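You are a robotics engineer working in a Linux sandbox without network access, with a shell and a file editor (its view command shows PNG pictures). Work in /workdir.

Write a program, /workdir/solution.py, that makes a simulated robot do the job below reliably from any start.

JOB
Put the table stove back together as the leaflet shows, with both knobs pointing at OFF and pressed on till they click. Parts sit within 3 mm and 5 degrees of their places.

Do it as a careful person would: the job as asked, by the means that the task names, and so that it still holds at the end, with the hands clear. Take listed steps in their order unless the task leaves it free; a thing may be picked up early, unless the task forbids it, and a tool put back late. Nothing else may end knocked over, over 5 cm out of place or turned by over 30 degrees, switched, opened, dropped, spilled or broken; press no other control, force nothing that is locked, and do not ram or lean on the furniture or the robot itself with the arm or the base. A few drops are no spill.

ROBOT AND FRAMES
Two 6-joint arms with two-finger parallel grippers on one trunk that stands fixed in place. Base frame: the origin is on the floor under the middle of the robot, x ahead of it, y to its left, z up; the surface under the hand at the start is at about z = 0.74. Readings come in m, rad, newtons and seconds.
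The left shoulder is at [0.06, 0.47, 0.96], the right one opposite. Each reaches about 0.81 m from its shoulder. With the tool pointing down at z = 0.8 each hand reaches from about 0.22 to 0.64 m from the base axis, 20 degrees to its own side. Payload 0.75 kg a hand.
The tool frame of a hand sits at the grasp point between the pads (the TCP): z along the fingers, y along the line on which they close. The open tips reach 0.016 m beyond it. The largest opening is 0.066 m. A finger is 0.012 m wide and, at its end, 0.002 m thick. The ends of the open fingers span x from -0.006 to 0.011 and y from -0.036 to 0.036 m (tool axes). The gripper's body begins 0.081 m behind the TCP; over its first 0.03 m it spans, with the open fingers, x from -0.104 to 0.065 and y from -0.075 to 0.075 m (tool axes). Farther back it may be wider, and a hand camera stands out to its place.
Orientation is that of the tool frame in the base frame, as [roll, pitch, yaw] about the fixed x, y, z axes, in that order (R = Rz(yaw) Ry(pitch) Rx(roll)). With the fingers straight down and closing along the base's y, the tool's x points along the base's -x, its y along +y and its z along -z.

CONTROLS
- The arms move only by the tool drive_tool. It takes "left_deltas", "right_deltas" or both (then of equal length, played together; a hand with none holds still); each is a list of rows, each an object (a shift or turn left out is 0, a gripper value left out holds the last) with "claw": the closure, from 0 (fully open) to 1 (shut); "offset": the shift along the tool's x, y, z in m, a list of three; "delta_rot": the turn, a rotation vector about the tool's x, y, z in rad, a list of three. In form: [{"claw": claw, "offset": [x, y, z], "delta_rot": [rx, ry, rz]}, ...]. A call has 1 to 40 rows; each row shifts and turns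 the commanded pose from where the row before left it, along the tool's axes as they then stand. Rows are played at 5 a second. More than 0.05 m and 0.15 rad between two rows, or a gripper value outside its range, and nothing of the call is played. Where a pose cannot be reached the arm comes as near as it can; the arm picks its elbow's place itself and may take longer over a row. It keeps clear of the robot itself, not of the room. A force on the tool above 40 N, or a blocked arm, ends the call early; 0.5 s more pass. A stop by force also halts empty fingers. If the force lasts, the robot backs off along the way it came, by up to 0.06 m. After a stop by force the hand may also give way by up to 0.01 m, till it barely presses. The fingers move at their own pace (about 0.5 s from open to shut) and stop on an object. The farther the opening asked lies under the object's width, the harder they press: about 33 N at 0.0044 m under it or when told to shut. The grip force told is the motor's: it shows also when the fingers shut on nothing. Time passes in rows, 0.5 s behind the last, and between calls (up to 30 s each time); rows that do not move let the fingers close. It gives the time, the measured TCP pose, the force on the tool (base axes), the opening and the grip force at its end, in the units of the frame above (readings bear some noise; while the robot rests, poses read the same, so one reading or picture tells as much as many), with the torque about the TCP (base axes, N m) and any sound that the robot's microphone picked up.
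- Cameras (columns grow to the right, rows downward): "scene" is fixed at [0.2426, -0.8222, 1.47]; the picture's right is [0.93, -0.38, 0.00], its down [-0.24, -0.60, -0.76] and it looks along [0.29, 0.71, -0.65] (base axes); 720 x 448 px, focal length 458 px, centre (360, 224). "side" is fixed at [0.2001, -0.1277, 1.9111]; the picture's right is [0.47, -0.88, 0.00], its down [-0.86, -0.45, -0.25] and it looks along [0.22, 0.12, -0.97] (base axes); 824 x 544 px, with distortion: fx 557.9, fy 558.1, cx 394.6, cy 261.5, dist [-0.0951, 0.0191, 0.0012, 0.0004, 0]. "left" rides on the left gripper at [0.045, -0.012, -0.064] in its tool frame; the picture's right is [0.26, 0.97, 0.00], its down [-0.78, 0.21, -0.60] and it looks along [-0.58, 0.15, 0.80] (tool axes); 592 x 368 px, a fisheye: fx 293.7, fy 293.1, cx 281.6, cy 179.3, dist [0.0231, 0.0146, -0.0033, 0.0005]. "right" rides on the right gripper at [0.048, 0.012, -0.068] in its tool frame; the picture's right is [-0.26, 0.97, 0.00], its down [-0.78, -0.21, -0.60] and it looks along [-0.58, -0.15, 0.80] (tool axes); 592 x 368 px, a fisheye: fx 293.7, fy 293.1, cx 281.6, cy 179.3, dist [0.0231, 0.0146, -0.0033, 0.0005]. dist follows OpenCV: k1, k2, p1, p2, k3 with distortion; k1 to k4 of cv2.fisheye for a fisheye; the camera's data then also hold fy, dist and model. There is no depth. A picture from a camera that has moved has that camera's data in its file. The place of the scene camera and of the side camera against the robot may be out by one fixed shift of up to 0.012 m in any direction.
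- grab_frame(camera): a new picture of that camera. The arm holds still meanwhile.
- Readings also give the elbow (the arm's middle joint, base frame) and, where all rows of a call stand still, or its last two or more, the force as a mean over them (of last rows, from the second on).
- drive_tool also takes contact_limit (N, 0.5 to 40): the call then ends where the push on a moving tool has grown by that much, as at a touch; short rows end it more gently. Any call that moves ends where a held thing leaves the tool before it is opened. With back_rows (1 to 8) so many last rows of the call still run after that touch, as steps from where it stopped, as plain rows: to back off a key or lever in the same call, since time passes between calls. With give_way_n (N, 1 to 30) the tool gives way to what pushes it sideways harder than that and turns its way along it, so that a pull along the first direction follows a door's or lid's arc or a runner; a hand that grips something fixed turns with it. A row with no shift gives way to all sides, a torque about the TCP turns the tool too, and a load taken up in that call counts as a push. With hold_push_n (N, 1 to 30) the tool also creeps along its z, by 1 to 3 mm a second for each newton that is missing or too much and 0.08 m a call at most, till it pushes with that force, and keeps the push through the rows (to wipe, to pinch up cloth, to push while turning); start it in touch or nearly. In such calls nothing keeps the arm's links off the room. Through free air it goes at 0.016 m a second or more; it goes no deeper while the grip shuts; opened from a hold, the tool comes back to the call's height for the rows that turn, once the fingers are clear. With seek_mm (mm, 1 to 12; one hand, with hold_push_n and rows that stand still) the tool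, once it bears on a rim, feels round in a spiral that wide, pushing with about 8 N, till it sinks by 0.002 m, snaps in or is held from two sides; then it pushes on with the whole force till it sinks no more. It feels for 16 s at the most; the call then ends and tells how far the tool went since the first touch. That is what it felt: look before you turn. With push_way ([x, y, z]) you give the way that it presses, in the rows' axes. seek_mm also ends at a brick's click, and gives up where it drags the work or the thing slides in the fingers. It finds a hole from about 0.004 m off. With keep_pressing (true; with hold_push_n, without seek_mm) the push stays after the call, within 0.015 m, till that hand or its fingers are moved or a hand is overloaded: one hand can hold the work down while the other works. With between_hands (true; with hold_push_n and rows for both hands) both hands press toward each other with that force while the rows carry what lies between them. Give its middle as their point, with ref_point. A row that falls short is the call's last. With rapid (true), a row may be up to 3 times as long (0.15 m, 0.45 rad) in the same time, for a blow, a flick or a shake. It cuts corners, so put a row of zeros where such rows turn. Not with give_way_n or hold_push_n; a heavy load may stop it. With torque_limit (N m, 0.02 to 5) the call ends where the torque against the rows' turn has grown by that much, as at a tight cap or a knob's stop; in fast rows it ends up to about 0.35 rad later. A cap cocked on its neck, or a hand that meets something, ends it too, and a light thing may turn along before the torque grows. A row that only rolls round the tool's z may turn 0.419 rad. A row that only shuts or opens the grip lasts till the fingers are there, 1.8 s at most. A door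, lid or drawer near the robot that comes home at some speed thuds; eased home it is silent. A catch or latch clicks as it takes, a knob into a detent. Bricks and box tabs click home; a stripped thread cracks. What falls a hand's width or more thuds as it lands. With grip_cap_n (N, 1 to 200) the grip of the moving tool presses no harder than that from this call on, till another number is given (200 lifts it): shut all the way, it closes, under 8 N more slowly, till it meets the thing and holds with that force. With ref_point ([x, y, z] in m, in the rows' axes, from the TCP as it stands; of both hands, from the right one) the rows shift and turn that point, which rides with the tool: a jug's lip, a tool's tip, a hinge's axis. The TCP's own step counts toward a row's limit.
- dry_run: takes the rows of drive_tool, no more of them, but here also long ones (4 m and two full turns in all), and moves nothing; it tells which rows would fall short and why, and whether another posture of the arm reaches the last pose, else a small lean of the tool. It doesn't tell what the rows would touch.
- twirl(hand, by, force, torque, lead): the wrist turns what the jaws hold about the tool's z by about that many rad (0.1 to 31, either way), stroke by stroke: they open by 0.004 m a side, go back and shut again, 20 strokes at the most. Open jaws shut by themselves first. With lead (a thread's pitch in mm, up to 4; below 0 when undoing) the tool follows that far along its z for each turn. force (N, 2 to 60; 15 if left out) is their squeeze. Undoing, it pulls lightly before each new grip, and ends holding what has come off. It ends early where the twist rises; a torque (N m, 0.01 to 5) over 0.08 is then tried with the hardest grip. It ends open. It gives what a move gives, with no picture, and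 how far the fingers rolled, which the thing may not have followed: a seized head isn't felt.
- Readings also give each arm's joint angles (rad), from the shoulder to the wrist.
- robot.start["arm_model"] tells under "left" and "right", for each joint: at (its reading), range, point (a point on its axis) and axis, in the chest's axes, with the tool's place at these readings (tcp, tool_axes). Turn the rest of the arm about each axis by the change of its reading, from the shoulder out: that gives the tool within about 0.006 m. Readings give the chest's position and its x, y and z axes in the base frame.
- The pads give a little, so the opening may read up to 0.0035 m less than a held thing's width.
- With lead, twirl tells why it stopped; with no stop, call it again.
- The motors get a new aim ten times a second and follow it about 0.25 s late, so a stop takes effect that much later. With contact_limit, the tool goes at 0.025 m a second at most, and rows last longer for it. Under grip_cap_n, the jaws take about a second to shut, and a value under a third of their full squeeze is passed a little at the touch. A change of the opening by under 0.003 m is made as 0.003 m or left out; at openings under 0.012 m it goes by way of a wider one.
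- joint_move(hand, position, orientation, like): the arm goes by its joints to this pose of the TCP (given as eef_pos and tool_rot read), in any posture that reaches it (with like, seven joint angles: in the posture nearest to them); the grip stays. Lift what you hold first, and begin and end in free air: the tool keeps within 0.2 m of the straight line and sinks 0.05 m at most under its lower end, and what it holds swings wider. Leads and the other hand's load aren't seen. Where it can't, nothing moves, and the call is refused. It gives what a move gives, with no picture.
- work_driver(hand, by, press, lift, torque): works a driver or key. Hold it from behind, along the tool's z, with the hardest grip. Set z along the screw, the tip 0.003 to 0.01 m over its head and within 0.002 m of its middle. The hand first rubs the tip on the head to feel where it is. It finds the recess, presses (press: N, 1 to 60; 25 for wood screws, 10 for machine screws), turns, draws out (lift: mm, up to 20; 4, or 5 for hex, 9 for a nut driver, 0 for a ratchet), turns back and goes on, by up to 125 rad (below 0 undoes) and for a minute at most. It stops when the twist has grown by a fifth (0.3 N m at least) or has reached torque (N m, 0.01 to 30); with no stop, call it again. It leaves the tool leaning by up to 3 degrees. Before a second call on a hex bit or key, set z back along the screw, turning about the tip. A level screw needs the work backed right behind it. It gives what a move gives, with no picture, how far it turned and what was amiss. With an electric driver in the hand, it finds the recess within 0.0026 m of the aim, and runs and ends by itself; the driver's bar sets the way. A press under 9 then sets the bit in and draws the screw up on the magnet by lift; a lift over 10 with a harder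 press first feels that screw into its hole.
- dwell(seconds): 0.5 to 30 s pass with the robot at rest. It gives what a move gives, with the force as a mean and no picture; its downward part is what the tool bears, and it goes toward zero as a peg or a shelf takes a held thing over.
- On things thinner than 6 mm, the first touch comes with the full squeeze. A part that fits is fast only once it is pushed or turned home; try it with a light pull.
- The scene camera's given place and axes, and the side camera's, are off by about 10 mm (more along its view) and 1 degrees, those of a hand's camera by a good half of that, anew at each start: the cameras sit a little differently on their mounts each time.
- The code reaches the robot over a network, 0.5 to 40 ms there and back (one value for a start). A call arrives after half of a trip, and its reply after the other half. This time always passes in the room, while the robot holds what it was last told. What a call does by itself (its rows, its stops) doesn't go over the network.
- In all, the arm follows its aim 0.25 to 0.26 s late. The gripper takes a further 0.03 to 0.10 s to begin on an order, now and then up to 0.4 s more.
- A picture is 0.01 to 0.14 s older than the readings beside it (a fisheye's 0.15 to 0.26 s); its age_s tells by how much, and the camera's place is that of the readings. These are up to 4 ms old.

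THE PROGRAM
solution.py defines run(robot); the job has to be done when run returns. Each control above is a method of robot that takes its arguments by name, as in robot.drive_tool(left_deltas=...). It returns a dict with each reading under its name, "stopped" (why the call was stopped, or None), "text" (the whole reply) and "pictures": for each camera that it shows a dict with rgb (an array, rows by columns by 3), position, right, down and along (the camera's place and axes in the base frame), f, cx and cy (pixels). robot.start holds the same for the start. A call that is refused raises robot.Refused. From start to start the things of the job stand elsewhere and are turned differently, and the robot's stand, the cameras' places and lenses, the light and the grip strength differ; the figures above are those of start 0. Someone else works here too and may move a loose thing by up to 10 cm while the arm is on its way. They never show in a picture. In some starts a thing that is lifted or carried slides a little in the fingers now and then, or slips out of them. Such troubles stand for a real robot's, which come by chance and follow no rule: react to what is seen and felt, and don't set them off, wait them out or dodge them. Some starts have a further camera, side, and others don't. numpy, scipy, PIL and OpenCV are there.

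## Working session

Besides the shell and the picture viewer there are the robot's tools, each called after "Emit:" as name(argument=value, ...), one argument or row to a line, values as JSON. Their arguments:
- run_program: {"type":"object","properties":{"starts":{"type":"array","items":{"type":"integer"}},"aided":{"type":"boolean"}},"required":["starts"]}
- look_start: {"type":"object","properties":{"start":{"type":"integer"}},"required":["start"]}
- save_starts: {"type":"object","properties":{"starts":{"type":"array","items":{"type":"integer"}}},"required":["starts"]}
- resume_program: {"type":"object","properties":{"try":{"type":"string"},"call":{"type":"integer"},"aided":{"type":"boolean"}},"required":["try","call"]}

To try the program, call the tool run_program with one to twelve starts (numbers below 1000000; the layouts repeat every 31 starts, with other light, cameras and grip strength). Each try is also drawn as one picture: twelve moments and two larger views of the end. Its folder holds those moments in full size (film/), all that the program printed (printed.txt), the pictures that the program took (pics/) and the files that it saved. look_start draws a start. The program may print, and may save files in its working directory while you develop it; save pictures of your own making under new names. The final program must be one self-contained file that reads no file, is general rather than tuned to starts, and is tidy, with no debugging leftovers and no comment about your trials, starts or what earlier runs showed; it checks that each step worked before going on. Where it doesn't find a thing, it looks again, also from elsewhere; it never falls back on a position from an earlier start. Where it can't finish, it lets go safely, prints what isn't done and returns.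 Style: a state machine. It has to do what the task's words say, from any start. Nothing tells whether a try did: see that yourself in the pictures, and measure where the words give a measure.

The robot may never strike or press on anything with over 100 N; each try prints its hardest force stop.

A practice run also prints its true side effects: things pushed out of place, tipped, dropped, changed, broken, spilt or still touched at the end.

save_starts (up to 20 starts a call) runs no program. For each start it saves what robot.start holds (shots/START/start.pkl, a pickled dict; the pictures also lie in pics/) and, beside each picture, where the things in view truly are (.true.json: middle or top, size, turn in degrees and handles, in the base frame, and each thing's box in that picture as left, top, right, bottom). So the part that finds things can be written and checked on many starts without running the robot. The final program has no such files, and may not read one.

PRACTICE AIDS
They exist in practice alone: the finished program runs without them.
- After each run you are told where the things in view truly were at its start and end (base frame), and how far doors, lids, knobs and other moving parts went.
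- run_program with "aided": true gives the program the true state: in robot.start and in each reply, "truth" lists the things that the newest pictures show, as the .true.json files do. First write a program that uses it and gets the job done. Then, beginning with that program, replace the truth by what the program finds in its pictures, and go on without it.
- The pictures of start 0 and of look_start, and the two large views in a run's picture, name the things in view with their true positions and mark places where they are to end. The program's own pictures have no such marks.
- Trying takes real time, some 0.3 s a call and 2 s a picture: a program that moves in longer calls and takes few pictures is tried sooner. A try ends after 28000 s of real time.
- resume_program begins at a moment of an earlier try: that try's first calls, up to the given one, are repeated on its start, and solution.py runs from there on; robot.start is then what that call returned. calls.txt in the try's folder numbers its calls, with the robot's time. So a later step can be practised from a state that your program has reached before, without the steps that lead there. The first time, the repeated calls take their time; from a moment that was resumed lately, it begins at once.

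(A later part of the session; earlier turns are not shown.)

```bash
cd /workdir/dev; cat p1_geom.py p2_shape.py p3_view.py
```

```text
import math

import cv2
import numpy as np
from scipy.spatial.transform import Rotation

# ---------------------------------------------------------------------------
# Poses: 4 x 4 matrices, lengths in metres, angles in radians
# ---------------------------------------------------------------------------

UP = np.array([0.0, 0.0, 1.0])
DEG = math.pi / 180
MM = 0.001


def rot(vector):
    return cv2.Rodrigues(np.asarray(vector, float))[0]


def rotvec(matrix):
    return Rotation.from_matrix(matrix).as_rotvec()


def rot_x(angle):
    c, s = math.cos(angle), math.sin(angle)
    return np.array([[1.0, 0, 0], [0, c, -s], [0, s, c]])


def rot_y(angle):
    c, s = math.cos(angle), math.sin(angle)
    return np.array([[c, 0, s], [0, 1.0, 0], [-s, 0, c]])


def rot_z(angle):
    c, s = math.cos(angle), math.sin(angle)
    return np.array([[c, -s, 0], [s, c, 0], [0, 0, 1.0]])


def pose(position=(0, 0, 0), axes=None):
    result = np.eye(4)
    result[:3, 3] = position
    if axes is not None:
        result[:3, :3] = axes
    return result


def inverse(frame):
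    return pose(-frame[:3, :3].T @ frame[:3, 3], frame[:3, :3].T)


def apply(frame, points):
    return np.asarray(points, float) @ frame[:3, :3].T + frame[:3, 3]


def nudged(frame, step):
    """The frame shifted by step[:3] and turned by step[3:], both in its own axes."""
    return frame @ pose(step[:3], rot(step[3:]))


def difference(frame, other):
    """The step that nudges the frame onto the other."""
    between = inverse(frame) @ other
    return np.concatenate([between[:3, 3], rotvec(between[:3, :3])])


def shifted(frame, shift):
    return pose(frame[:3, 3] + shift, frame[:3, :3])


def blend(start, end, share):
    turn = rotvec(start[:3, :3].T @ end[:3, :3])
    return pose(start[:3, 3] + share * (end[:3, 3] - start[:3, 3]), start[:3, :3] @ rot(share * turn))


def norm(vector):
    return float(np.linalg.norm(vector))


def unit(vector):
    return vector / (np.linalg.norm(vector, axis=-1, keepdims=True) + 1e-12)


def wrap(angle, period=2 * math.pi):
    return (angle + period / 2) % period - period / 2


def tilt_of(frame):
    return math.acos(max(-1.0, min(1.0, frame[2, 2])))


def swing(start, end):
    """The shortest turn that takes one direction to another."""
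    axis = np.cross(start, end)
    if norm(axis) < 1e-9 and start @ end < 0:
        return rot(unit(np.cross(start, [0.6, 0.7, 0.3])) * math.pi)
    return rot(unit(axis) * math.atan2(norm(axis), start @ end))


def levelled(frame):
    return pose(frame[:3, 3], swing(frame[:3, 2], UP) @ frame[:3, :3])


def yaw_of(frame):
    axes = levelled(frame)
    return math.atan2(axes[1, 0], axes[0, 0])


# ---------------------------------------------------------------------------
# Shapes: the edges by which each thing is known in a picture (sizes in mm)
# ---------------------------------------------------------------------------

NONE, ANY, DARK, LIGHT, GOLD, RED = range(-1, 5)
CONTRAST = np.array([[0, 0, 0], [0.33, 0.34, 0.33], [-0.33, -0.34, -0.33], [-0.6, -0.4, 1.0], [-1.0, 0.6, 0.4]],
                    np.float32)


class Shape:
    """Points on edges, each with the normals of its two faces and the contrast that it shows."""

    def __init__(self):
        self.table = np.zeros((0, 18))
        self.cylinders = []

    def add(self, points, tangents, face_a, face_b, outward, fillet, rim, crease):
        """rim is the contrast where one face is in view, crease where both are."""
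        rows = np.zeros((len(points), 18))
        for k, value in enumerate((points * MM, tangents, face_a, face_b, outward)):
            rows[:, 3 * k:3 * k + 3] = value
        rows[:, 15:] = fillet * MM, rim, crease
        self.table = np.vstack([self.table, rows])

    def circle(self, radius, z, count, facing, rim, crease=NONE, wall=1, fillet=0.0, centre=(0, 0)):
        """The edge between a level face (facing up or down) and a wall that faces out (1) or in (-1)."""
        angle = (np.arange(count) + 0.5) * 2 * math.pi / count
        radial = np.stack([np.cos(angle), np.sin(angle), 0 * angle], 1)
        points = np.array([*centre, z - facing * fillet]) + (radius - wall * fillet) * radial
        self.add(points, np.cross(UP, radial), facing * UP, wall * radial, wall * radial + facing * UP,
                 fillet, rim, crease)

    def cylinder(self, radius, low, high, count, rim, crease=NONE, fillet=0.0, centre=(0, 0), ends=(1, -1)):
        for facing in ends:
            self.circle(radius, high if facing > 0 else low, count, facing, rim, crease, 1, fillet, centre)
        self.cylinders.append((np.array(centre) * MM, radius * MM, low * MM, high * MM, rim))

    def line(self, start, end, count, face_a, face_b, rim, crease=NONE, fillet=0.0, outward=None):
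        start, end, face_a, face_b = (np.array(v, float) for v in (start, end, face_a, face_b))
        share = (np.arange(count)[:, None] + 0.5) / count
        points = start + share * (end - start) - fillet * (face_a + face_b)
        self.add(points, unit(end - start), face_a, face_b, face_a + face_b if outward is None else outward,
                 fillet, rim, crease)

    def mark(self, corners, z, counts, contrast):
        """A flat mark on a level face; its corners run anticlockwise."""
        for k, count in enumerate(counts):
            start, end = np.array([*corners[k], z]), np.array([*corners[(k + 1) % len(corners)], z])
            self.line(start, end, count, UP, UP, NONE, contrast, outward=np.cross(end - start, UP))

    def plate(self, corners, counts, thickness, heading, contrast, fillet=0.0):
        """An upright plate; its corners (along the heading, up) run anticlockwise."""
        along, across = rot_z(heading)[:, 0], rot_z(heading)[:, 1]
        for k, count in enumerate(counts):
            start, end = (c[0] * along + c[1] * UP for c in (corners[k], corners[(k + 1) % len(corners)]))
            for side in (across, -across):
                half = side * thickness / 2
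                self.line(start + half, end + half, count, side, unit(np.cross(across, end - start)), contrast,
                          fillet=fillet)

    def outline(self, eye):
        """Points, tangents and contrasts of the edges in view from the eye; the inside is on the left."""
        table = self.table
        sight = unit(table[:, :3] - eye)
        shown = ((sight * table[:, 6:9]).sum(1) < 0).astype(int) + ((sight * table[:, 9:12]).sum(1) < 0)
        kinds = np.choose(shown, [NONE, table[:, 16], table[:, 17]]).astype(int)
        normal = unit(np.cross(sight, table[:, 3:6]))
        outward = np.where((shown == 2)[:, None] & (table[:, 15:16] == 0), table[:, 12:15] - table[:, 6:9] * (
            table[:, 12:15] * table[:, 6:9]).sum(1, keepdims=True), table[:, 12:15])
        sign = np.sign((normal * outward).sum(1, keepdims=True))
        bulge = np.where((shown == 1)[:, None], normal * sign, unit(table[:, 12:15]))
        points, tangents, kinds = [table[:, :3] + bulge * table[:, 15:16]], [table[:, 3:6] * sign], [kinds]
        for centre, radius, low, high, rim in self.cylinders:
            toward = eye[:2] - centre
            if norm(toward) > 1.3 * radius and high - low > 5 * MM:
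                heights = np.linspace(low + 2 * MM, high - 2 * MM, max(2, round((high - low) / (3 * MM))))
                for side in (1, -1):
                    angle = math.atan2(toward[1], toward[0]) + side * math.acos(radius / norm(toward))
                    points.append(np.array([*centre, 0]) + radius * rot_z(angle)[:, 0] + heights[:, None] * UP)
                    tangents.append(np.tile(side * UP, (len(heights), 1)))
                    kinds.append(np.full(len(heights), rim))
        points, tangents, kinds = np.concatenate(points), np.concatenate(tangents), np.concatenate(kinds)
        keep = (kinds != NONE) & ~self.hides(points, eye)
        return points[keep], tangents[keep], kinds[keep]

    def hides(self, points, eye, margin=-0.8 * MM):
        """Which points lie behind the shape's cylinders."""
        ray = eye - points
        rise = np.where(abs(ray[:, 2]) < 1e-9, 1e-9, ray[:, 2])
        hidden = np.zeros(len(points), bool)
        for centre, radius, low, high, _ in self.cylinders:
            enter, leave = np.sort([(low - margin - points[:, 2]) / rise, (high + margin - points[:, 2]) / rise], 0)
            enter, leave = np.maximum(enter, 0), np.minimum(leave, 1)
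            offset, flat = points[:, :2] - centre, ray[:, :2]
            nearest = np.clip(-(offset * flat).sum(1) / ((flat * flat).sum(1) + 1e-12), enter, leave)
            hidden |= (enter < leave) & (np.linalg.norm(offset + nearest[:, None] * flat, axis=1) < radius + margin)
        return hidden


# ---------------------------------------------------------------------------
# Pictures of the hand cameras, and the fitting of shapes to them
# ---------------------------------------------------------------------------

FINGER_SECTIONS = np.array([  # z, then the spans in x and, from the tip's inner face, in y
    (16, -0.3, 9.5, 0, 2.1), (-18, -12.7, 16.3, 3.4, 16.8), (-22, -14, 24, 3.8, 22), (-30, -17, 29, 4.6, 28),
    (-44, -22, 30, 6, 34), (-66, -30, 20, 8, 50)]) * MM


def finger_corners(opening, side, depths):
    """The four corners of a finger's section at each of the depths, in the tool frame."""
    spans = [np.interp(-depths, -FINGER_SECTIONS[:, 0], FINGER_SECTIONS[:, k]) for k in range(5)]
    return np.stack([np.stack([spans[x], side * (opening / 2 + spans[y]), spans[0]], 1)
                     for x in (1, 2) for y in (3, 4)], 1)


def finger_outline(opening):
    points, tangents = [], []
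    for side in (1, -1):
        near, far = np.array([0.0095, side * opening / 2, 0.016]), np.array([-0.0003, side * opening / 2, 0.016])
        outer = near + [0, side * 0.0021, 0]
        back, inner = np.array([0.2, side * 0.432, -1]), np.array([-0.363, side * 0.1, -1])
        for start, end, count in ((outer + 0.024 * back, outer + 0.001 * back, 14),
                                  (0.88 * near + 0.12 * far, 0.12 * near + 0.88 * far, 6),
                                  (far + 0.002 * inner, far + 0.05 * inner, 16)):
            points.append(np.linspace(start, end, count))
            tangents.append(np.tile(side * unit(end - start), (count, 1)))
    points = np.concatenate(points)
    return points, np.concatenate(tangents), np.full(len(points), DARK)


class View:
    """One fisheye picture. camera is its pose in the room; clear marks the pixels that may be trusted."""

    def __init__(self, picture):
        self.image = cv2.GaussianBlur(picture['rgb'].astype(np.float32), (0, 0), 0.7)
        self.focal = np.array([picture['f'], picture['fy']])
        self.centre = np.array([picture['cx'], picture['cy']])
        self.lens = np.array(picture['dist'])
        left, _, right = np.linalg.svd(np.array([picture['right'], picture['down'], picture['along']]).T)
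        self.camera = pose(picture['position'], left @ right)
        rows, columns = np.mgrid[:self.image.shape[0], :self.image.shape[1]]
        self.clear = np.hypot(columns - self.centre[0], rows - self.centre[1]) < 1.1 * self.focal[0]
        self.clear[:3] = self.clear[-30:] = self.clear[:, :3] = self.clear[:, -3:] = False
        self.covers = []
        self.slopes = {}

    def pixels(self, points):
        """Where points in the camera's frame show."""
        radius = np.hypot(points[..., 0], points[..., 1]) + 1e-12
        angle = np.arctan2(radius, points[..., 2])
        square, k = angle * angle, self.lens
        scale = angle * (1 + square * (k[0] + square * (k[1] + square * (k[2] + square * k[3])))) / radius
        return points[..., :2] * scale[..., None] * self.focal + self.centre

    def project(self, points):
        return self.pixels(apply(inverse(self.camera), points))

    def cells(self, pixels):
        rows, columns = self.clear.shape
        return (np.clip(np.rint(pixels[..., 1]), 0, rows - 1).astype(int),
                np.clip(np.rint(pixels[..., 0]), 0, columns - 1).astype(int))

    def sees(self, pixels):
        return self.clear[self.cells(pixels)]

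    def mask_fingers(self, mount, opening):
        mask = np.zeros(self.clear.shape, np.uint8)
        for side in (1, -1):
            corners = finger_corners(opening, side, np.arange(0.016, -0.0661, -0.002))
            corners = np.rint(self.pixels(apply(inverse(mount), corners))).astype(np.int32)
            for k in range(len(corners) - 1):
                cv2.fillConvexPoly(mask, cv2.convexHull(corners[k:k + 2].reshape(-1, 2)), 1)
        self.clear &= cv2.dilate(mask, np.ones((7, 7), np.uint8)) == 0

    def covered(self, points):
        """Which points of the room lie behind one of the covers, the other things that are in view."""
        hidden = np.zeros(len(points), bool)
        for shape, place in self.covers:
            back = inverse(place)
            hidden |= shape.hides(apply(back, points), apply(back, self.camera[:3, 3]), 1.5 * MM)
        return hidden

    def pixels_and_normals(self, points, tangents):
        pixels = self.pixels(points)
        along = unit(self.pixels(points + 1e-4 * tangents) - pixels)
        return pixels, np.stack([-along[..., 1], along[..., 0]], -1)

    def edges(self, pixels, normals, kinds, reach):
        """Offsets and strengths of the three best edges of the wanted contrast along each normal."""
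        steps = np.arange(-reach - 1.5, reach + 1.6, 0.5)
        lines = pixels[:, None] + steps[None, :, None] * normals[:, None]
        along = np.stack([normals[:, 1], -normals[:, 0]], -1)[:, None]
        profile = sum(cv2.remap(self.image, (lines + aside * along).astype(np.float32), None, cv2.INTER_LINEAR,
                                borderMode=cv2.BORDER_REPLICATE) for aside in (-1.2, 0, 1.2)) / 3
        slope = (profile[:, 4:] - profile[:, :-4]) / 2
        response = np.where((kinds == ANY)[:, None], np.sqrt((slope * slope).mean(-1)),
                            np.einsum('nkc,nc->nk', slope, CONTRAST[kinds]))
        before, here, after = response[:, :-2], response[:, 1:-1], response[:, 2:]
        peak = (here > before) & (here >= after) & (here > 1.2) & self.sees(lines[:, 3:-3])
        offsets = steps[3:-3] + 0.25 * (before - after) / np.minimum(before - 2 * here + after, -1e-6)
        strengths = np.where(peak, here, 0)
        best = np.argsort(-strengths, 1)[:, :3]
        return np.take_along_axis(np.where(peak, offsets, 0), best, 1), np.take_along_axis(strengths, best, 1)

    def scan(self, outline, places, blur):
        """A quick score of an outline at each of many places in the room."""
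        if blur not in self.slopes:
            soft = cv2.GaussianBlur(np.log(self.image + 25), (0, 0), blur) * (blur * 0.3)
            self.slopes[blur] = cv2.Sobel(soft, -1, 1, 0), cv2.Sobel(soft, -1, 0, 1)
        across, down = self.slopes[blur]
        points, tangents, kinds = outline
        scores = []
        for first in range(0, len(places), 1000):
            seen = inverse(self.camera) @ places[first:first + 1000]
            axes = seen[:, :3, :3].transpose(0, 2, 1)
            pixels, normals = self.pixels_and_normals(points @ axes + seen[:, None, :3, 3], tangents @ axes)
            cells = self.cells(pixels)
            slope = across[cells] * normals[..., :1] + down[cells] * normals[..., 1:]
            response = np.where(kinds == ANY, np.sqrt((slope * slope).mean(-1)), (slope * CONTRAST[kinds]).sum(-1))
            scores.append((response / (abs(response) + 0.2) * self.clear[cells]).mean(1))
        return np.concatenate(scores)


class Fit:
    """A fitted place, the information behind it, and how many of the edges in view were met."""

    def __init__(self, place, information=None, met=0, shown=0, total=1):
        self.place, self.information, self.met = place, information, met
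        self.quality, self.shown = met / max(shown, 1), shown / max(total, 1)


def nearest_edges(offsets, strengths, shifts, scale):
    misses = offsets - shifts[:, None]
    weights = strengths / (strengths + 4) * np.sqrt(strengths / (strengths.max(1, keepdims=True) + 1e-6))
    weights = weights / (1 + (misses / scale) ** 2) ** 2
    best = np.arange(len(shifts)), weights.argmax(1)
    return misses[best], weights[best]


def fit(views, outline, place, shift, turn, reaches=(8, 5, 3, 2), prior=None):
    """Moves a place until the outline lies on edges in the views.

    shift and turn tell how far the truth may be from the prior, along and about the room's axes."""
    prior = place if prior is None else prior
    to_room = np.kron(np.eye(2), prior[:3, :3])
    stiffness = to_room.T @ np.diag(1 / np.concatenate([np.ones(3) * shift, np.ones(3) * turn]) ** 2) @ to_room
    for reach in reaches:
        found, total = [], 0
        for view in views:
            seen = inverse(view.camera) @ place
            points, tangents, kinds = outline(inverse(seen)[:3, 3])
            pixels, normals = view.pixels_and_normals(apply(seen, points), tangents @ seen[:3, :3].T)
            use = view.sees(pixels) & ~view.covered(apply(place, points))
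            total += len(use)
            if use.sum() >= 4:
                points, pixels, normals = points[use], pixels[use], normals[use]
                moved = view.pixels(apply(seen, points + 1e-5 * np.eye(3)[:, None]))
                gain = ((moved - pixels) * normals).sum(-1).T / 1e-5
                found.append((np.hstack([gain, np.cross(points, gain)]), *view.edges(pixels, normals, kinds[use], reach)))
        if not found:
            return Fit(place)
        gains, offsets, strengths = (np.concatenate(column) for column in zip(*found))
        step, strain = np.zeros(6), difference(prior, place)
        for scale in (1, 0.7, 0.5, 0.4):
            misses, weights = nearest_edges(offsets, strengths, gains @ step, scale * reach)
            information = (gains.T * weights) @ gains
            step += np.linalg.solve(information + stiffness, (gains.T * weights) @ misses - stiffness @ (strain + step))
        place = nudged(place, step)
    return Fit(place, information, int(((abs(misses) < 1) & (weights > 0.1)).sum()), len(misses), total)
```

```bash
cd /workdir/dev; cat base0.py kin0.py dbg.py sheet.py t_shapes.py t_stove.py t_kin2.py t_fing2.py ex3.py; cat ../summ2.py
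```

```text
import math
import numpy as np
import cv2
from scipy.spatial.transform import Rotation

def rot(v): return Rotation.from_rotvec(v).as_matrix()
def rotvec(R): return Rotation.from_matrix(R).as_rotvec()
def rx(a): return rot([a,0,0])
def ry(a): return rot([0,a,0])
def rz(a): return rot([0,0,a])
DOWN=np.diag([-1.,1.,-1.])
def tool_axes(heading, lean=0., roll=0.):
    return rz(heading)@ry(-lean)@rx(roll)@DOWN

class Arm:
    def __init__(s, robot, name):
        s.robot, s.name = robot, name
        s.read(robot.start); s.cp, s.cR = s.p.copy(), s.R.copy()
    def read(s, r):
        n=s.name; s.r=r
        s.p=np.array(r[n+'_eef_pos']); s.R=Rotation.from_euler('xyz',r[n+'_tool_rot']).as_matrix()
        s.f=np.array(r[n+'_contact_force']); s.w=r[n+'_grip_width']; s.q=np.array(r[n+'_joint angles'])
    def go(s,p,R=None,step=0.04,claw=None,**kw):
        R=s.cR if R is None else R
        p=np.array(p,float); d=p-s.cp; w=rotvec(s.cR.T@R)
        n=max(1,int(math.ceil(max(np.linalg.norm(d)/step,np.linalg.norm(w)/0.14))))
        rows=[]; Rk=s.cR
        for k in range(n):
            rows.append({'offset':(Rk.T@d/n).tolist(),'delta_rot':(w/n).tolist()}); Rk=Rk@rot(w/n)
        if claw is not None: rows[0]['claw']=claw
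        for i in range(0,n,40):
            r=s.robot.drive_tool(**{s.name+'_deltas':rows[i:i+40]},**kw)
        s.cp,s.cR=p,R; s.read(r)
        if r['stopped']: print('STOPPED',r['stopped']); s.cp,s.cR=s.p.copy(),s.R.copy()
        return r
    def grip(s,c,**kw):
        r=s.robot.drive_tool(**{s.name+'_deltas':[{'claw':c}]},**kw); s.read(r); return r
    def pic(s):
        return s.robot.grab_frame(camera=s.name)['pictures'][s.name]
SHOULDER={'left':np.array([0.06,0.47,0.96]),'right':np.array([0.06,-0.47,0.96])}
SIGN={'left':-1.,'right':1.}
LO=np.array([-3.054,-1.815,0.035,-3.054,-1.833,-3.054]); HI=np.array([3.054,1.222,3.107,3.054,2.199,3.054])
def _rz(a):
    c,s=math.cos(a),math.sin(a); return np.array([[c,-s,0],[s,c,0],[0,0,1.]])
def _ry(a):
    c,s=math.cos(a),math.sin(a); return np.array([[c,0,s],[0,1.,0],[-s,0,c]])
def fk(h,q,full=False):
    s=SIGN[h]; S=SHOULDER[h]
    R1=_rz(s*q[0]); R2=R1@_ry(q[1]); E=S+R2@[0.06,0,0.3]
    R3=R2@_ry(q[2]); W=E+R3[:,2]*0.3; R4=R3@_rz(s*q[3]); R5=R4@_ry(q[4]); R6=R5@_rz(s*q[5])
    p=W+R6[:,2]*0.1997
    if full: return p,R6,np.array([S,S,E,W,W,W]),np.array([[0,0,s],R1[:,1],R1[:,1],s*R3[:,2],R4[:,1],s*R5[:,2]])
    return p,R6
def ik(h,p,R):
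    s=SIGN[h]; W=p-R[:,2]*0.1997-SHOULDER[h]
    a=math.hypot(0.06,0.3); b=0.3; o=math.atan2(0.06,0.3); d=np.linalg.norm(W)
    c=(d*d-a*a-b*b)/(2*a*b)
    if abs(c)>1: return None
    bend=math.acos(c); psi=math.atan2(W[1],W[0])
    up=math.atan2(math.hypot(W[0],W[1]),W[2])-math.atan2(b*math.sin(bend),a+b*c)
    q2,q3=up-o,bend+o
    M=(_rz(psi)@_ry(q2+q3)).T@R
    return np.array([s*psi,q2,q3,s*math.atan2(M[1,2],M[0,2]),math.acos(np.clip(M[2,2],-1,1)),s*math.atan2(M[2,1],-M[2,0])])
def feasible(h,p,R,bend=0.3):
    q=ik(h,np.array(p,float),R)
    return q is not None and (q>LO+0.1).all() and (q<HI-0.1).all() and 0.197+bend<q[2]<2.6 and q[4]>0.25
import cv2, numpy as np
def draw(view,outline,place,im=None,col=(0,255,0),z=1,gam=0.7):
    if im is None: im=cv2.resize((255*(view.image/255.).clip(0,1)**gam).astype('uint8'),None,fx=z,fy=z,interpolation=cv2.INTER_CUBIC)
    eye=np.linalg.inv(place)[:3]@view.camera[:,3]
    P,Tn,kind=outline(eye); W=P@place[:3,:3].T+place[:3,3]; uv=view.project(W)
    for (u,v),f in zip(uv,view.sees(uv)&~view.covered(W)):
        if abs(u)<1e4 and abs(v)<1e4: cv2.circle(im,(int(((u+.5)*z-.5)*8),int(((v+.5)*z-.5)*8)),7,col if f else (255,0,255),-1,cv2.LINE_AA,3)
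    return im
def crop(view,outline,place,size=360,pad=14,gam=0.7):
    eye=np.linalg.inv(place)[:3]@view.camera[:,3]
    P,Tn,kind=outline(eye); W=P@place[:3,:3].T+place[:3,3]; uv=view.project(W)
    c=(uv.min(0)+uv.max(0))/2; h=min((uv.max(0)-uv.min(0)).max()/2+pad,300); z=size/2/h
    A=np.array([[z,0,size/2-z*c[0]],[0,z,size/2-z*c[1]]])
    im=cv2.warpAffine((255*(view.image/255.).clip(0,1)**gam).astype('uint8'),A,(size,size),flags=cv2.INTER_CUBIC)
    for (u,v),f in zip(uv*z+A[:,2],view.sees(uv)&~view.covered(W)):
        if abs(u)<1e4 and abs(v)<1e4: cv2.circle(im,(int(u*8),int(v*8)),8,(0,255,0) if f else (255,0,255),-1,cv2.LINE_AA,3)
    return im
import numpy as np, cv2
def sheet(ims, path, cols=3, scale=1.0, labels=None):
    ims=[cv2.resize(np.ascontiguousarray(i),None,fx=scale,fy=scale,interpolation=cv2.INTER_CUBIC if scale>1 else cv2.INTER_AREA) if scale!=1 else np.ascontiguousarray(i).copy() for i in ims]
    h=max(i.shape[0] for i in ims); w=max(i.shape[1] for i in ims)
    rows=(len(ims)+cols-1)//cols
    S=np.zeros((rows*h,cols*w,3),np.uint8)
    for k,i in enumerate(ims):
        if i.ndim==2: i=cv2.cvtColor(i,cv2.COLOR_GRAY2RGB)
        if labels: cv2.putText(i,str(labels[k]),(4,16),0,0.5,(255,255,0),1,cv2.LINE_AA)
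        S[k//cols*h:k//cols*h+i.shape[0],k%cols*w:k%cols*w+i.shape[1]]=i
    cv2.imwrite(path,S[...,::-1])
for f in ('p1_geom','p2_shape','p3_view'): exec(open(f+'.py').read())
import pickle
from dbg import *; from sheet import sheet
np.set_printoptions(suppress=True,precision=2,linewidth=190)
def burner(g):
    R,zc,rb,rt,f=g; s=Shape()
    s.cylinder(R,zc,41,40,GOLD,fillet=f); s.cylinder(rt,0,zc,28,ANY,ends=(-1,),fillet=1); s.circle(rb,41,24,1,ANY,NONE,wall=-1); return s
def cap(g):
    R,z0,f,rs=g; s=Shape(); s.cylinder(R,z0,14,48,DARK,fillet=f); s.cylinder(rs,0,z0,24,DARK,ends=(-1,)); return s
def knob(g):
    R,zb,f,bw,b0,b1,bf,m0,m1,mw=g; s=Shape(); s.cylinder(R,0,zb,36,DARK,fillet=f)
    s.mark([(m0,-mw),(m1,-mw),(m1,mw),(m0,mw)],29,[5,2,5,2],LIGHT); return s
def bowl(g):
    R,ri,rh,zh=g; s=Shape(); s.circle(R,18.6,72,1,ANY,ANY); s.circle(rh,zh,28,1,ANY,ANY,wall=-1); s.circle(ri,18.6,48,1,ANY,NONE,wall=-1); return s
def support(g):
    R,ri,h,th,r0,z0,z1,z2,rp,rc,z3,ro=g; s=Shape()
    for facing,z in((1,h),(-1,0)): s.circle(R,z,64,facing,DARK); s.circle(ri,z,64,facing,DARK,wall=-1)
    for k in range(4): s.plate([(r0,z0),(rp,z1),(rp,h+2),(ro,h+2),(ro,z3),(rc,38),(r0,z2)],[6,3,0,4,0,7,1],th,k*math.pi/2,DARK)
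    return s
L=pickle.load(open('../runs/004_start0/log.pkl','rb')); Ms=pickle.load(open('mounts2.pkl','rb'))
exec(open('kin0.py').read())
off={'right':np.array([-14,5.3,-7.3,20.5,24.3,3.4])*MM,'left':np.array([12.2,9.5,-22.7,-56.8,35.9,-26.7])*MM}
def view(i):
    l=L[i]; v=View(l['pic']); h=l['hand']; M=Ms[0,h]; v.mask_fingers(M,l['w']); q=l['q'][[0,1,3,4,5,6]]
    v.camera=pose(*fk(h,q+off[h]))@inverse(pose(*fk(h,q)))@pose(l['p'],l['R'])@M; return v
jobs=[('LB',burner,[29,31,13,17,.7],[1e-4,2,2,2,.3],[(i,[.308,-.199,.748],0) for i in (0,1,2,4,5,6)]),
('SB',burner,[23,31,13,16,.7],[1e-4,2,2,2,.3],[(i,[.328,.196,.748],0) for i in (21,22,23,25)]),
('LC',cap,[29,7,1.5,12],[1e-4,2,.5,1e-3],[(i,[.315,-.09,.748],0) for i in (0,1,2,3,4,5,6)]),
('K',knob,[17,19,1.5,4.5,-15,17,1,6,16,1.3],[1e-4,2,.5,1,1,1,.1,2,2,.5],[(i,[.315,-.031,.748],35) for i in (0,1,4,5,6)]+[(i,[.315,.031,.748],-35) for i in (4,6,25)]),
('B',bowl,[75,63,22,1],[1e-4,3,3,2],[(i,[.37,-.421,.748],0) for i in (13,14,15,16)]),
('P',support,[87,81,7,5,36,28,28,35,79,83,34,86],[1e-4]+[2]*11,[(i,[.645,-.341,.748],1) for i in (14,17,18,19,20)])]
ims=[]
for name,mk,g,sig,obs in jobs:
    g=np.array(g,float); items=[]
    for i,p,yaw in obs:
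        v=view(i); P0=pose(p,rot_z(yaw*DEG)); sh=mk(g); ol=sh.outline(apply(inverse(P0),v.camera[:3,3]))
        Ts=np.array([shifted(P0,[a,b,c]) for a in np.arange(-30,31,2)*MM for b in np.arange(-30,31,2)*MM for c in np.arange(-12,13,4)*MM]); sc=v.scan(ol,Ts,2)
        r=max((fit([v],sh.outline,Ts[k],.01,[.03,.03,.1],(6,4,3,2)) for k in np.argsort(-sc)[[0,2,5,10,20]]),key=lambda r:r.met); items.append([v,r.place,P0])
    for reach in (5,4,4,3,3,2,2,2):
        N=len(g)+6*len(items); H=np.zeros((N,N)); b=np.zeros(N); sh=mk(g); shs=[mk(g+e*1e-4) for e in np.eye(len(g))]
        for n,(v,T,P0) in enumerate(items):
            seen=inverse(v.camera)@T; eye=inverse(seen)[:3,3]; P,Tn,kind=sh.outline(eye); uv,nn=v.pixels_and_normals(apply(seen,P),Tn@seen[:3,:3].T); ok=v.sees(uv)
            J=[]
            for s2 in shs:
                P2=s2.outline(eye)[0]; J.append(((v.pixels(apply(seen,P2))-uv)*nn).sum(1)/1e-4 if len(P2)==len(P) else 0*uv[:,0])
            J+=[((v.pixels(apply(nudged(seen,e*1e-6),P))-uv)*nn).sum(1)/1e-6 for e in np.eye(6)]; J=np.stack(J,1)[ok]
            o,st=v.edges(uv[ok],nn[ok],kind[ok],reach); r,w=nearest_edges(o,st,0*o[:,0],reach*.6)
            idx=np.r_[np.arange(len(g)),len(g)+6*n+np.arange(6)]; H[np.ix_(idx,idx)]+=(J.T*w)@J; b[idx]+=(J.T*w)@r
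            W=1/np.array([.02,.02,.02,.015,.015,.1])**2; H[idx[-6:],idx[-6:]]+=W; b[idx[-6:]]-=W*difference(P0,T)
        H[:len(g),:len(g)]+=np.diag(1/np.array(sig)**2); x=np.linalg.solve(H,b); g=g+x[:len(g)]
        for n,it in enumerate(items): it[1]=nudged(it[1],x[len(g)+6*n:len(g)+6*n+6])
    print(name,g,[round(fit([v],mk(g).outline,T,.01,.03,(2,)).quality,2) for v,T,_ in items])
    ims+=[crop(v,mk(g).outline,T,400) for v,T,_ in (items[2],items[-2] if name!='LC' else items[5])]
sheet(ims,'../pics/z.png',4)
from v0 import *
from bundle import bundle
import pickle
from sheet import sheet
np.set_printoptions(suppress=True,precision=4,linewidth=150)
Ms=pickle.load(open('mounts2.pkl','rb'))
def poly(pts,n,kind): return [line(pts[i],pts[(i+1)%len(pts)],n[i],kind) for i in range(len(pts)) if n[i]]
def stove(g,eye=None):
    wx,wy,wr,wz,lx0,lx1,ly,lw,hx,hy,jz,jr1,jr2,tx0,tx1,ty,tw,sx,sz,sr,fx=g; cs=[]
    for s,jr in((1,jr1),(-1,jr2)):
        cs.append(ring([wx,s*wy,wz],wr,48,DARK))
        cs+=poly([[lx0,s*ly-lw,0],[lx1,s*ly-lw,0],[lx1,s*ly+lw,0],[lx0,s*ly+lw,0]],[5,1,5,1],DARK)
        cs+=poly([[tx0,s*ly+ty+tw,0],[tx0,s*ly+ty-tw,0],[tx1,s*ly+ty,0]],[2,3,3],RED)
        if eye is not None:
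            for c,r,z0,z1,n in (([wx,s*wy],jr,jz-0.012,jz-0.002,3),([sx,s*ly],sr,0.002,sz-0.002,4)):
                a=math.atan2(eye[1]-c[1],eye[0]-c[0]); d=np.array([math.cos(a),math.sin(a),0]); t=np.array([-d[1],d[0],0]); C=np.array([*c,0])
                cs+=[line(C+r*t+z0*UP,C+r*t+z1*UP,n,GOLD),line(C-r*t+z1*UP,C-r*t+z0*UP,n,GOLD),ring(C+UP*(z1+0.002),r*.85,n,GOLD,a+2.2,a+4.08)]
    cs+=poly([[fx,-hy,0],[hx,-hy,0],[hx,hy,0],[fx,hy,0]],[14,24,14,24],ANY)
    return join(cs)
g=np.array([.0252,.1224,.0665,-.0005,-.078,-.0555,.033,.0012,.13,.235,0.002,.0075,.0095,-.102,-.089,.025,.002,-.0968,.0155,.0027,-.13])
names='wx,wy,wr,wz,lx0,lx1,ly,lw,hx,hy,jz,jr1,jr2,tx0,tx1,ty,tw,sx,sz,sr,fx'.split(',')
if __name__=='__main__':
  data={}; poses={}; priors={}
  for s in (0,16):
    for i,l in enumerate(pickle.load(open(f'../runs/006_start{s}/log.pkl','rb'))):
        if l['tag']=='grip': continue
        v=View(l['pic']); M=Ms[s,l['hand']]; mask_fingers(v,M,l['w']); l['pic']=None
        S=pose([*l['stove']['centre'][:2],0.808]); C=pose(l['p'],l['R'])@M; l['S']=S; l['M']=M
        Ci=inverse(C); Ts=np.array([Ci@S@pose([a,b,0],rot_z(y)) for a in np.arange(-30,31,5)*MM for b in np.arange(-30,31,5)*MM for y in np.arange(-8,9,2)*DEG])
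        sc=scan(v,stove(g),Ts,3)
        best=max((fit(v,lambda e:stove(g),Ts[k],[.02]*3+[.06]*3,(14,10,7,5,3,2)) for k in np.argsort(-sc)[[0,3,10]]),key=lambda r:r[3])
        poses[s,i]=best[0]; l['qual']=best[2:]; data[s,i]=(v,l); priors[s,i]=lambda T,T0=Ci@S:difference(T0,T)/([.05]*3+[.2]*3)
  print(np.sort([l['qual'][0] for v,l in data.values()])[::8])
  items=[(k,v,stove) for k,(v,l) in data.items() if l['qual'][0]>.55]
  sig=np.full(len(g),0.003); sig[[8,9]]=1e-6
  for reach in (6,5,4,3,3,2,2):
    g,m=bundle(g,sig,items,poses,priors,reach)
  print(m,dict(zip(names,np.round(g*1000,2).tolist())))
  out={}
  for k,(v,l) in data.items():
    T,H,q,n=fit(v,lambda e:stove(g,e),poses[k],[.02]*3+[.06]*3,(4,3,2)); l['T']=T; l['H']=H; l['qual']=q; out[k]=l
  pickle.dump((g,out),open('stovefit.pkl','wb'))
  ks=list(data)[::24]
  sheet([draw(data[k][0],lambda e:stove(g,e),data[k][1]['T']) for k in ks],'../pics/z.png',3,labels=[f"{k} {data[k][1]['qual']:.2f}" for k in ks])
from p1_geom import *
exec(open('kin0.py').read())
import pickle
from scipy.optimize import minimize
np.set_printoptions(suppress=True,precision=2,linewidth=190)
g,D=pickle.load(open('stovefit.pkl','rb'))
def skew(v): return np.array([[0,-v[2],v[1]],[v[2],0,-v[0]],[-v[1],v[0],0]])
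def basis(h,q):
    p,R,O,A=fk(h,q,True); J=np.vstack([np.cross(A,p-O).T,A.T])
    t=np.zeros(6)
    for m,c,n in [(0.8,(O[1]+O[2])/2,2),(0.7,(O[2]+O[3])/2,3),(0.8,O[3]+(p-O[3])*0.45+R[:,0]*-0.01,6)]: t[:n]+=(np.cross(c-O[:n],[0,0,-9.8*m])*A[:n]).sum(1)
    Z=np.zeros((3,3)); I=np.eye(3)
    links=np.vstack([np.stack([unit(O[2]-O[1]),unit(O[3]-O[2])],1),np.zeros((3,2))])
    twist=np.stack([np.r_[np.cross(a,p-o),a] for a,o in ((unit(O[2]-O[1]),O[1]),(np.cross(A[1],unit(O[2]-O[1])),O[1]),(np.cross(A[3],A[4]),O[3]),(np.cross(A[4],A[5]),O[3]),(np.cross(A[2],A[3]),O[2]))],1)
    return dict(off=J,sag23=(J*t)[:,1:3],sag45=(J*t)[:,3:5],base=np.vstack([I,Z]),baserot=np.vstack([-skew(p-O[0]),I])[:,:2],toolp=np.vstack([R,Z]),toolr=np.vstack([Z,R])[:,:2],links=links,
       h1=np.hstack([J*np.sin(q),J*np.cos(q)]),h2=np.hstack([J*np.sin(2*q),J*np.cos(2*q)]),twist=twist)
sets=[]
for s in (0,16):
  for h in ('right','left'):
    rows=[l for k,l in D.items() if k[0]==s and l['hand']==h and l['qual']>0.85 and l['tag']=='cal']
    off=np.zeros(6)
    for it in range(3):
        E=[];B=[];C=[]
        for l in rows:
            Tt=l['S']@inverse(l['T'])@inverse(l['M']); q=l['q'][[0,1,3,4,5,6]]
            P=pose(*fk(h,q+off))@inverse(pose(*fk(h,q)))@pose(l['p'],l['R']); b=basis(h,q+off)
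            E.append(np.r_[Tt[:3,3]-P[:3,3],rotvec(Tt[:3,:3]@P[:3,:3].T)]+b['off']@off); B.append(b)
            G=np.eye(6); G[:3,3:]=-skew(Tt[:3,3]-l['S'][:3,3]); C.append(G@np.linalg.inv(l['H'])@G.T)
        W=np.array([1,1,1,.3,.3,.3]); off=np.linalg.lstsq(np.concatenate([b['off']*W[:,None] for b in B]),(np.array(E)*W).ravel(),rcond=None)[0]
    sets.append((np.array(E),B,C))
names=list(sets[0][1][0])
from scipy.linalg import block_diag
def mats(x,st):
    E,B,C=st; sg=np.exp(x)
    A=np.concatenate([np.hstack([b[n]*sg[i] for i,n in enumerate(names)]) for b in B])
    N=block_diag(*[c*sg[-3]**2+np.diag([sg[-2]**2]*3+[sg[-1]**2]*3) for c in C]); return A,N,E.ravel()
def nll(x):
    t=0
    for st in sets:
        A,N,e=mats(x,st); K=A@A.T+N; L=np.linalg.cholesky(K); z=np.linalg.solve(L,e); t+=.5*z@z+np.log(np.diag(L)).sum()
    return t
x=np.log([.04,.002,.005,.003,.003,.002,.003,.002,.003,.003,.002,.5,.0002,.001])
r=minimize(nll,x,method='L-BFGS-B',bounds=[(-12,1)]*len(x),options=dict(maxiter=40)); x=r.x
print(dict(zip(names+['meas','np','nr'],np.round(np.exp(x)*1000,2).tolist())),r.fun)
rng=np.random.default_rng(0)
for st in sets:
    A,N,e=mats(x,st); K=A@A.T+N; th=A.T@np.linalg.solve(K,e); print('res',(e-A@th).reshape(-1,6).std(0)*1000)
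    o=0
    for i,n in enumerate(names):
        k=st[1][0][n].shape[1]
        if np.exp(x[i])>3e-4: print('   ',n,th[o:o+k]*np.exp(x[i])*1000)
        o+=k
    for m in (2,4,8):
        R=[]
        for t in range(30):
            idx=(rng.permutation(len(e)//6)[:m,None]*6+np.arange(6)).ravel(); R.append((e-A@A[idx].T@np.linalg.solve(K[np.ix_(idx,idx)],e[idx])).reshape(-1,6))
        print('   train',m,np.sqrt((np.concatenate(R)**2).mean(0))*1000)
from v0 import *
import pickle
from scipy.optimize import least_squares
from sheet import sheet
def toolpose(d,h): return pose(d[h+'_eef_pos'],Rotation.from_euler('xyz',d[h+'_tool_rot']).as_matrix())
cams={}
for s in range(31):
    d=pickle.load(open(f'../shots/{s}/start.pkl','rb'))
    for h in('left','right'):
        v=View(d['pictures'][h]); cams[s,h]=dict(M0=inverse(toolpose(d,h))@v.told,views=[(v,d[h+'_grip_width'])])
for s in (0,3,16):
    for l in pickle.load(open(f'../runs/005_start{s}/log.pkl','rb')):
        if l['tag']=='grip' and l['w']>0.03: cams[s,l['hand']]['views'].append((View(l['pic']),l['w']))
for h in ('left','right'):
    P=np.array([c['M0'][:3,3] for k,c in cams.items() if k[1]==h]); print(h,P.mean(0),P.std(0))

from bundle import bundle
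def finger(g,w):
    xa,xb,zt,th,dx1,dx2,dy2,dy1,w0=g; cs=[]
    for s in(1,-1):
        A=np.array([xa,s*(w/2+w0),zt]);B=np.array([xb,s*(w/2+w0),zt]); A2=A+[0,s*th,0]
        d1=np.array([dx1,s*dy1,-1]); d2=np.array([dx2,s*dy2,-1])
        for a,b,n in ((A2+d2*0.024,A2+d2*0.001,14),(A+(B-A)*.12,B+(A-B)*.12,6),(B+d1*0.002,B+d1*0.05,16)):
            cs.append(line(*((a,b) if s>0 else (b,a)),n,DARK))
    return join(cs)
g=np.array([0.0095,-0.0008,0.0168,0.0004,-0.1712,0.2434,0.3017,0,0])
Ms=pickle.load(open('mounts.pkl','rb'))
poses={k:inverse(Ms[k]) for k in cams}
priors={k:(lambda T,c=c:difference(c['M0'],inverse(T))/([.005]*3+[.012]*3)) for k,c in cams.items()}
items=[(k,v,(lambda g,e,w=w:finger(g,w))) for k,c in cams.items() for v,w in c['views']]
for reach in (8,8,8,6,6,4,4,3,3,2,2,2):
    g,m=bundle(g,[.01,.01,.01,.01,1,1,1,1,.01],items,poses,priors,reach)
    D=np.array([difference(c['M0'],inverse(poses[k])) for k,c in cams.items()])
np.set_printoptions(suppress=True,precision=4,linewidth=150)
print(g,m,D.mean(0),D.std(0))
for k in cams:
    if len(cams[k]['views'])>1: print(k,difference(cams[k]['M0'],inverse(poses[k])))
pickle.dump({k:inverse(T) for k,T in poses.items()},open('mounts2.pkl','wb'))
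ims=[]
for k in [(16,'right'),(16,'left'),(3,'right'),(5,'left')]:
    v,w=cams[k]['views'][-1]; ims.append(draw(v,lambda e:finger(g,w),poses[k],z=2)[100:640,240:1000])
sheet(ims,'../pics/z.png',2)
import pickle
def run(robot):
    L,R=Arm(robot,'left'),Arm(robot,'right')
    log=[]; fine=[]
    st=[t for t in robot.start['truth'] if t['name']=='table stove'][0]; c=np.array(st['centre'])
    rng=np.random.default_rng(1)
    def shot(a,tag):
        p=a.pic(); log.append(dict(tag=tag,hand=a.name,p=a.p,R=a.R,q=a.q,cp=a.cp,cR=a.cR,f=a.f,w=a.w,pic=p,stove=st))
    L.go([0.25,0.45,1.05],tool_axes(0))
    for a in (R,L):
        s=SIGN[a.name]
        a.grip(0.)
        n=0
        while n<36:
            head=s*rng.uniform(-0.7,1.2); lean=rng.uniform(-0.3,0.7); roll=rng.uniform(-0.2,0.2)
            T=tool_axes(head,lean,roll); look=T@np.array([-0.5,0,0.86])
            if look[2]>-0.55: continue
            aim=np.array([c[0]+rng.uniform(-0.06,0.0),c[1]-s*rng.uniform(0.03,0.12),0.805])
            dist=rng.uniform(0.18,0.36)
            p=aim-look*dist-T@np.array([0.048,0,-0.068])
            if p[2]<0.89 or not feasible(a.name,p,T): continue
            if not all(feasible(a.name,a.cp+(p-a.cp)*t,a.cR@rot(rotvec(a.cR.T@T)*t),0.2) for t in np.linspace(0.1,1,10)): continue
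            if (p+T@np.array([-0.11,0,-0.09]))[0]>c[0]+0.13: continue
            a.go(p,T); a.read(robot.dwell(seconds=0.8)); shot(a,'cal'); n+=1
        a.go([0.36,-s*0.1+c[1],1.0],tool_axes(0))
        a.go([0.43,-s*0.1+c[1],0.92],tool_axes(s*0.3,0.2))
        for g in (0,0.5): a.grip(g); a.read(robot.dwell(seconds=0.8)); shot(a,'grip')
        a.grip(0)
        q0=ik(a.name,a.cp,a.cR)
        for j in range(6):
            for k in [1,2,3,4,5,6,7,8,7,6,5,4,3,2,1,0,-1,-2,-3,-4,-3,-2,-1,0]:
                q=q0.copy(); q[j]+=k*0.005; a.go(*fk(a.name,q)); fine.append((a.name,j,k,q,a.q,a.p,a.R,a.f))
                if k in (8,-4,4,0) and j in (0,3,5) and a is R: a.read(robot.dwell(seconds=0.5)); shot(a,'fine')
        a.grip(0)
        a.go([0.25,-s*0.45,1.05],tool_axes(0))
    pickle.dump(fine,open('fine.pkl','wb')); pickle.dump(log,open('log.pkl','wb'))
import pickle, json, glob, numpy as np
def truth(s):
    th={}
    for f in sorted(glob.glob(f'shots/{s}/pics/*.true.json')):
        for t in json.load(open(f))['things']:
            k=(t['name'],tuple(t['centre']))
            if k not in th: th[k]=t
    return [t for k,t in sorted(th.items())]
if __name__=='__main__':
  for s in range(31):
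    T=truth(s)
    st=[t for t in T if t['name']=='table stove'][0]
    o=f"{s:2d} st{st['centre'][:2]}"
    ab={'drip bowl':'B','large burner':'LB','small burner':'SB','large burner cap':'LC','small burner cap':'SC','pan support':'P','stove knob':'K'}
    for t in T:
        if t['name'] in ab:
            c=t['centre']
            o+=f" {ab[t['name']]}({c[0]*1000:.0f},{c[1]*1000:.0f}"+(f",z{c[2]*1000:.0f}" if t['foot_top_z'][0]!=0.748 else '')+(f",T{t['tilt']}" if t['tilt'] else '')+")"
        elif 'board' not in t['name'] and t['name']!='table stove': o+=' ['+t['name']+']'
    print(o)
```

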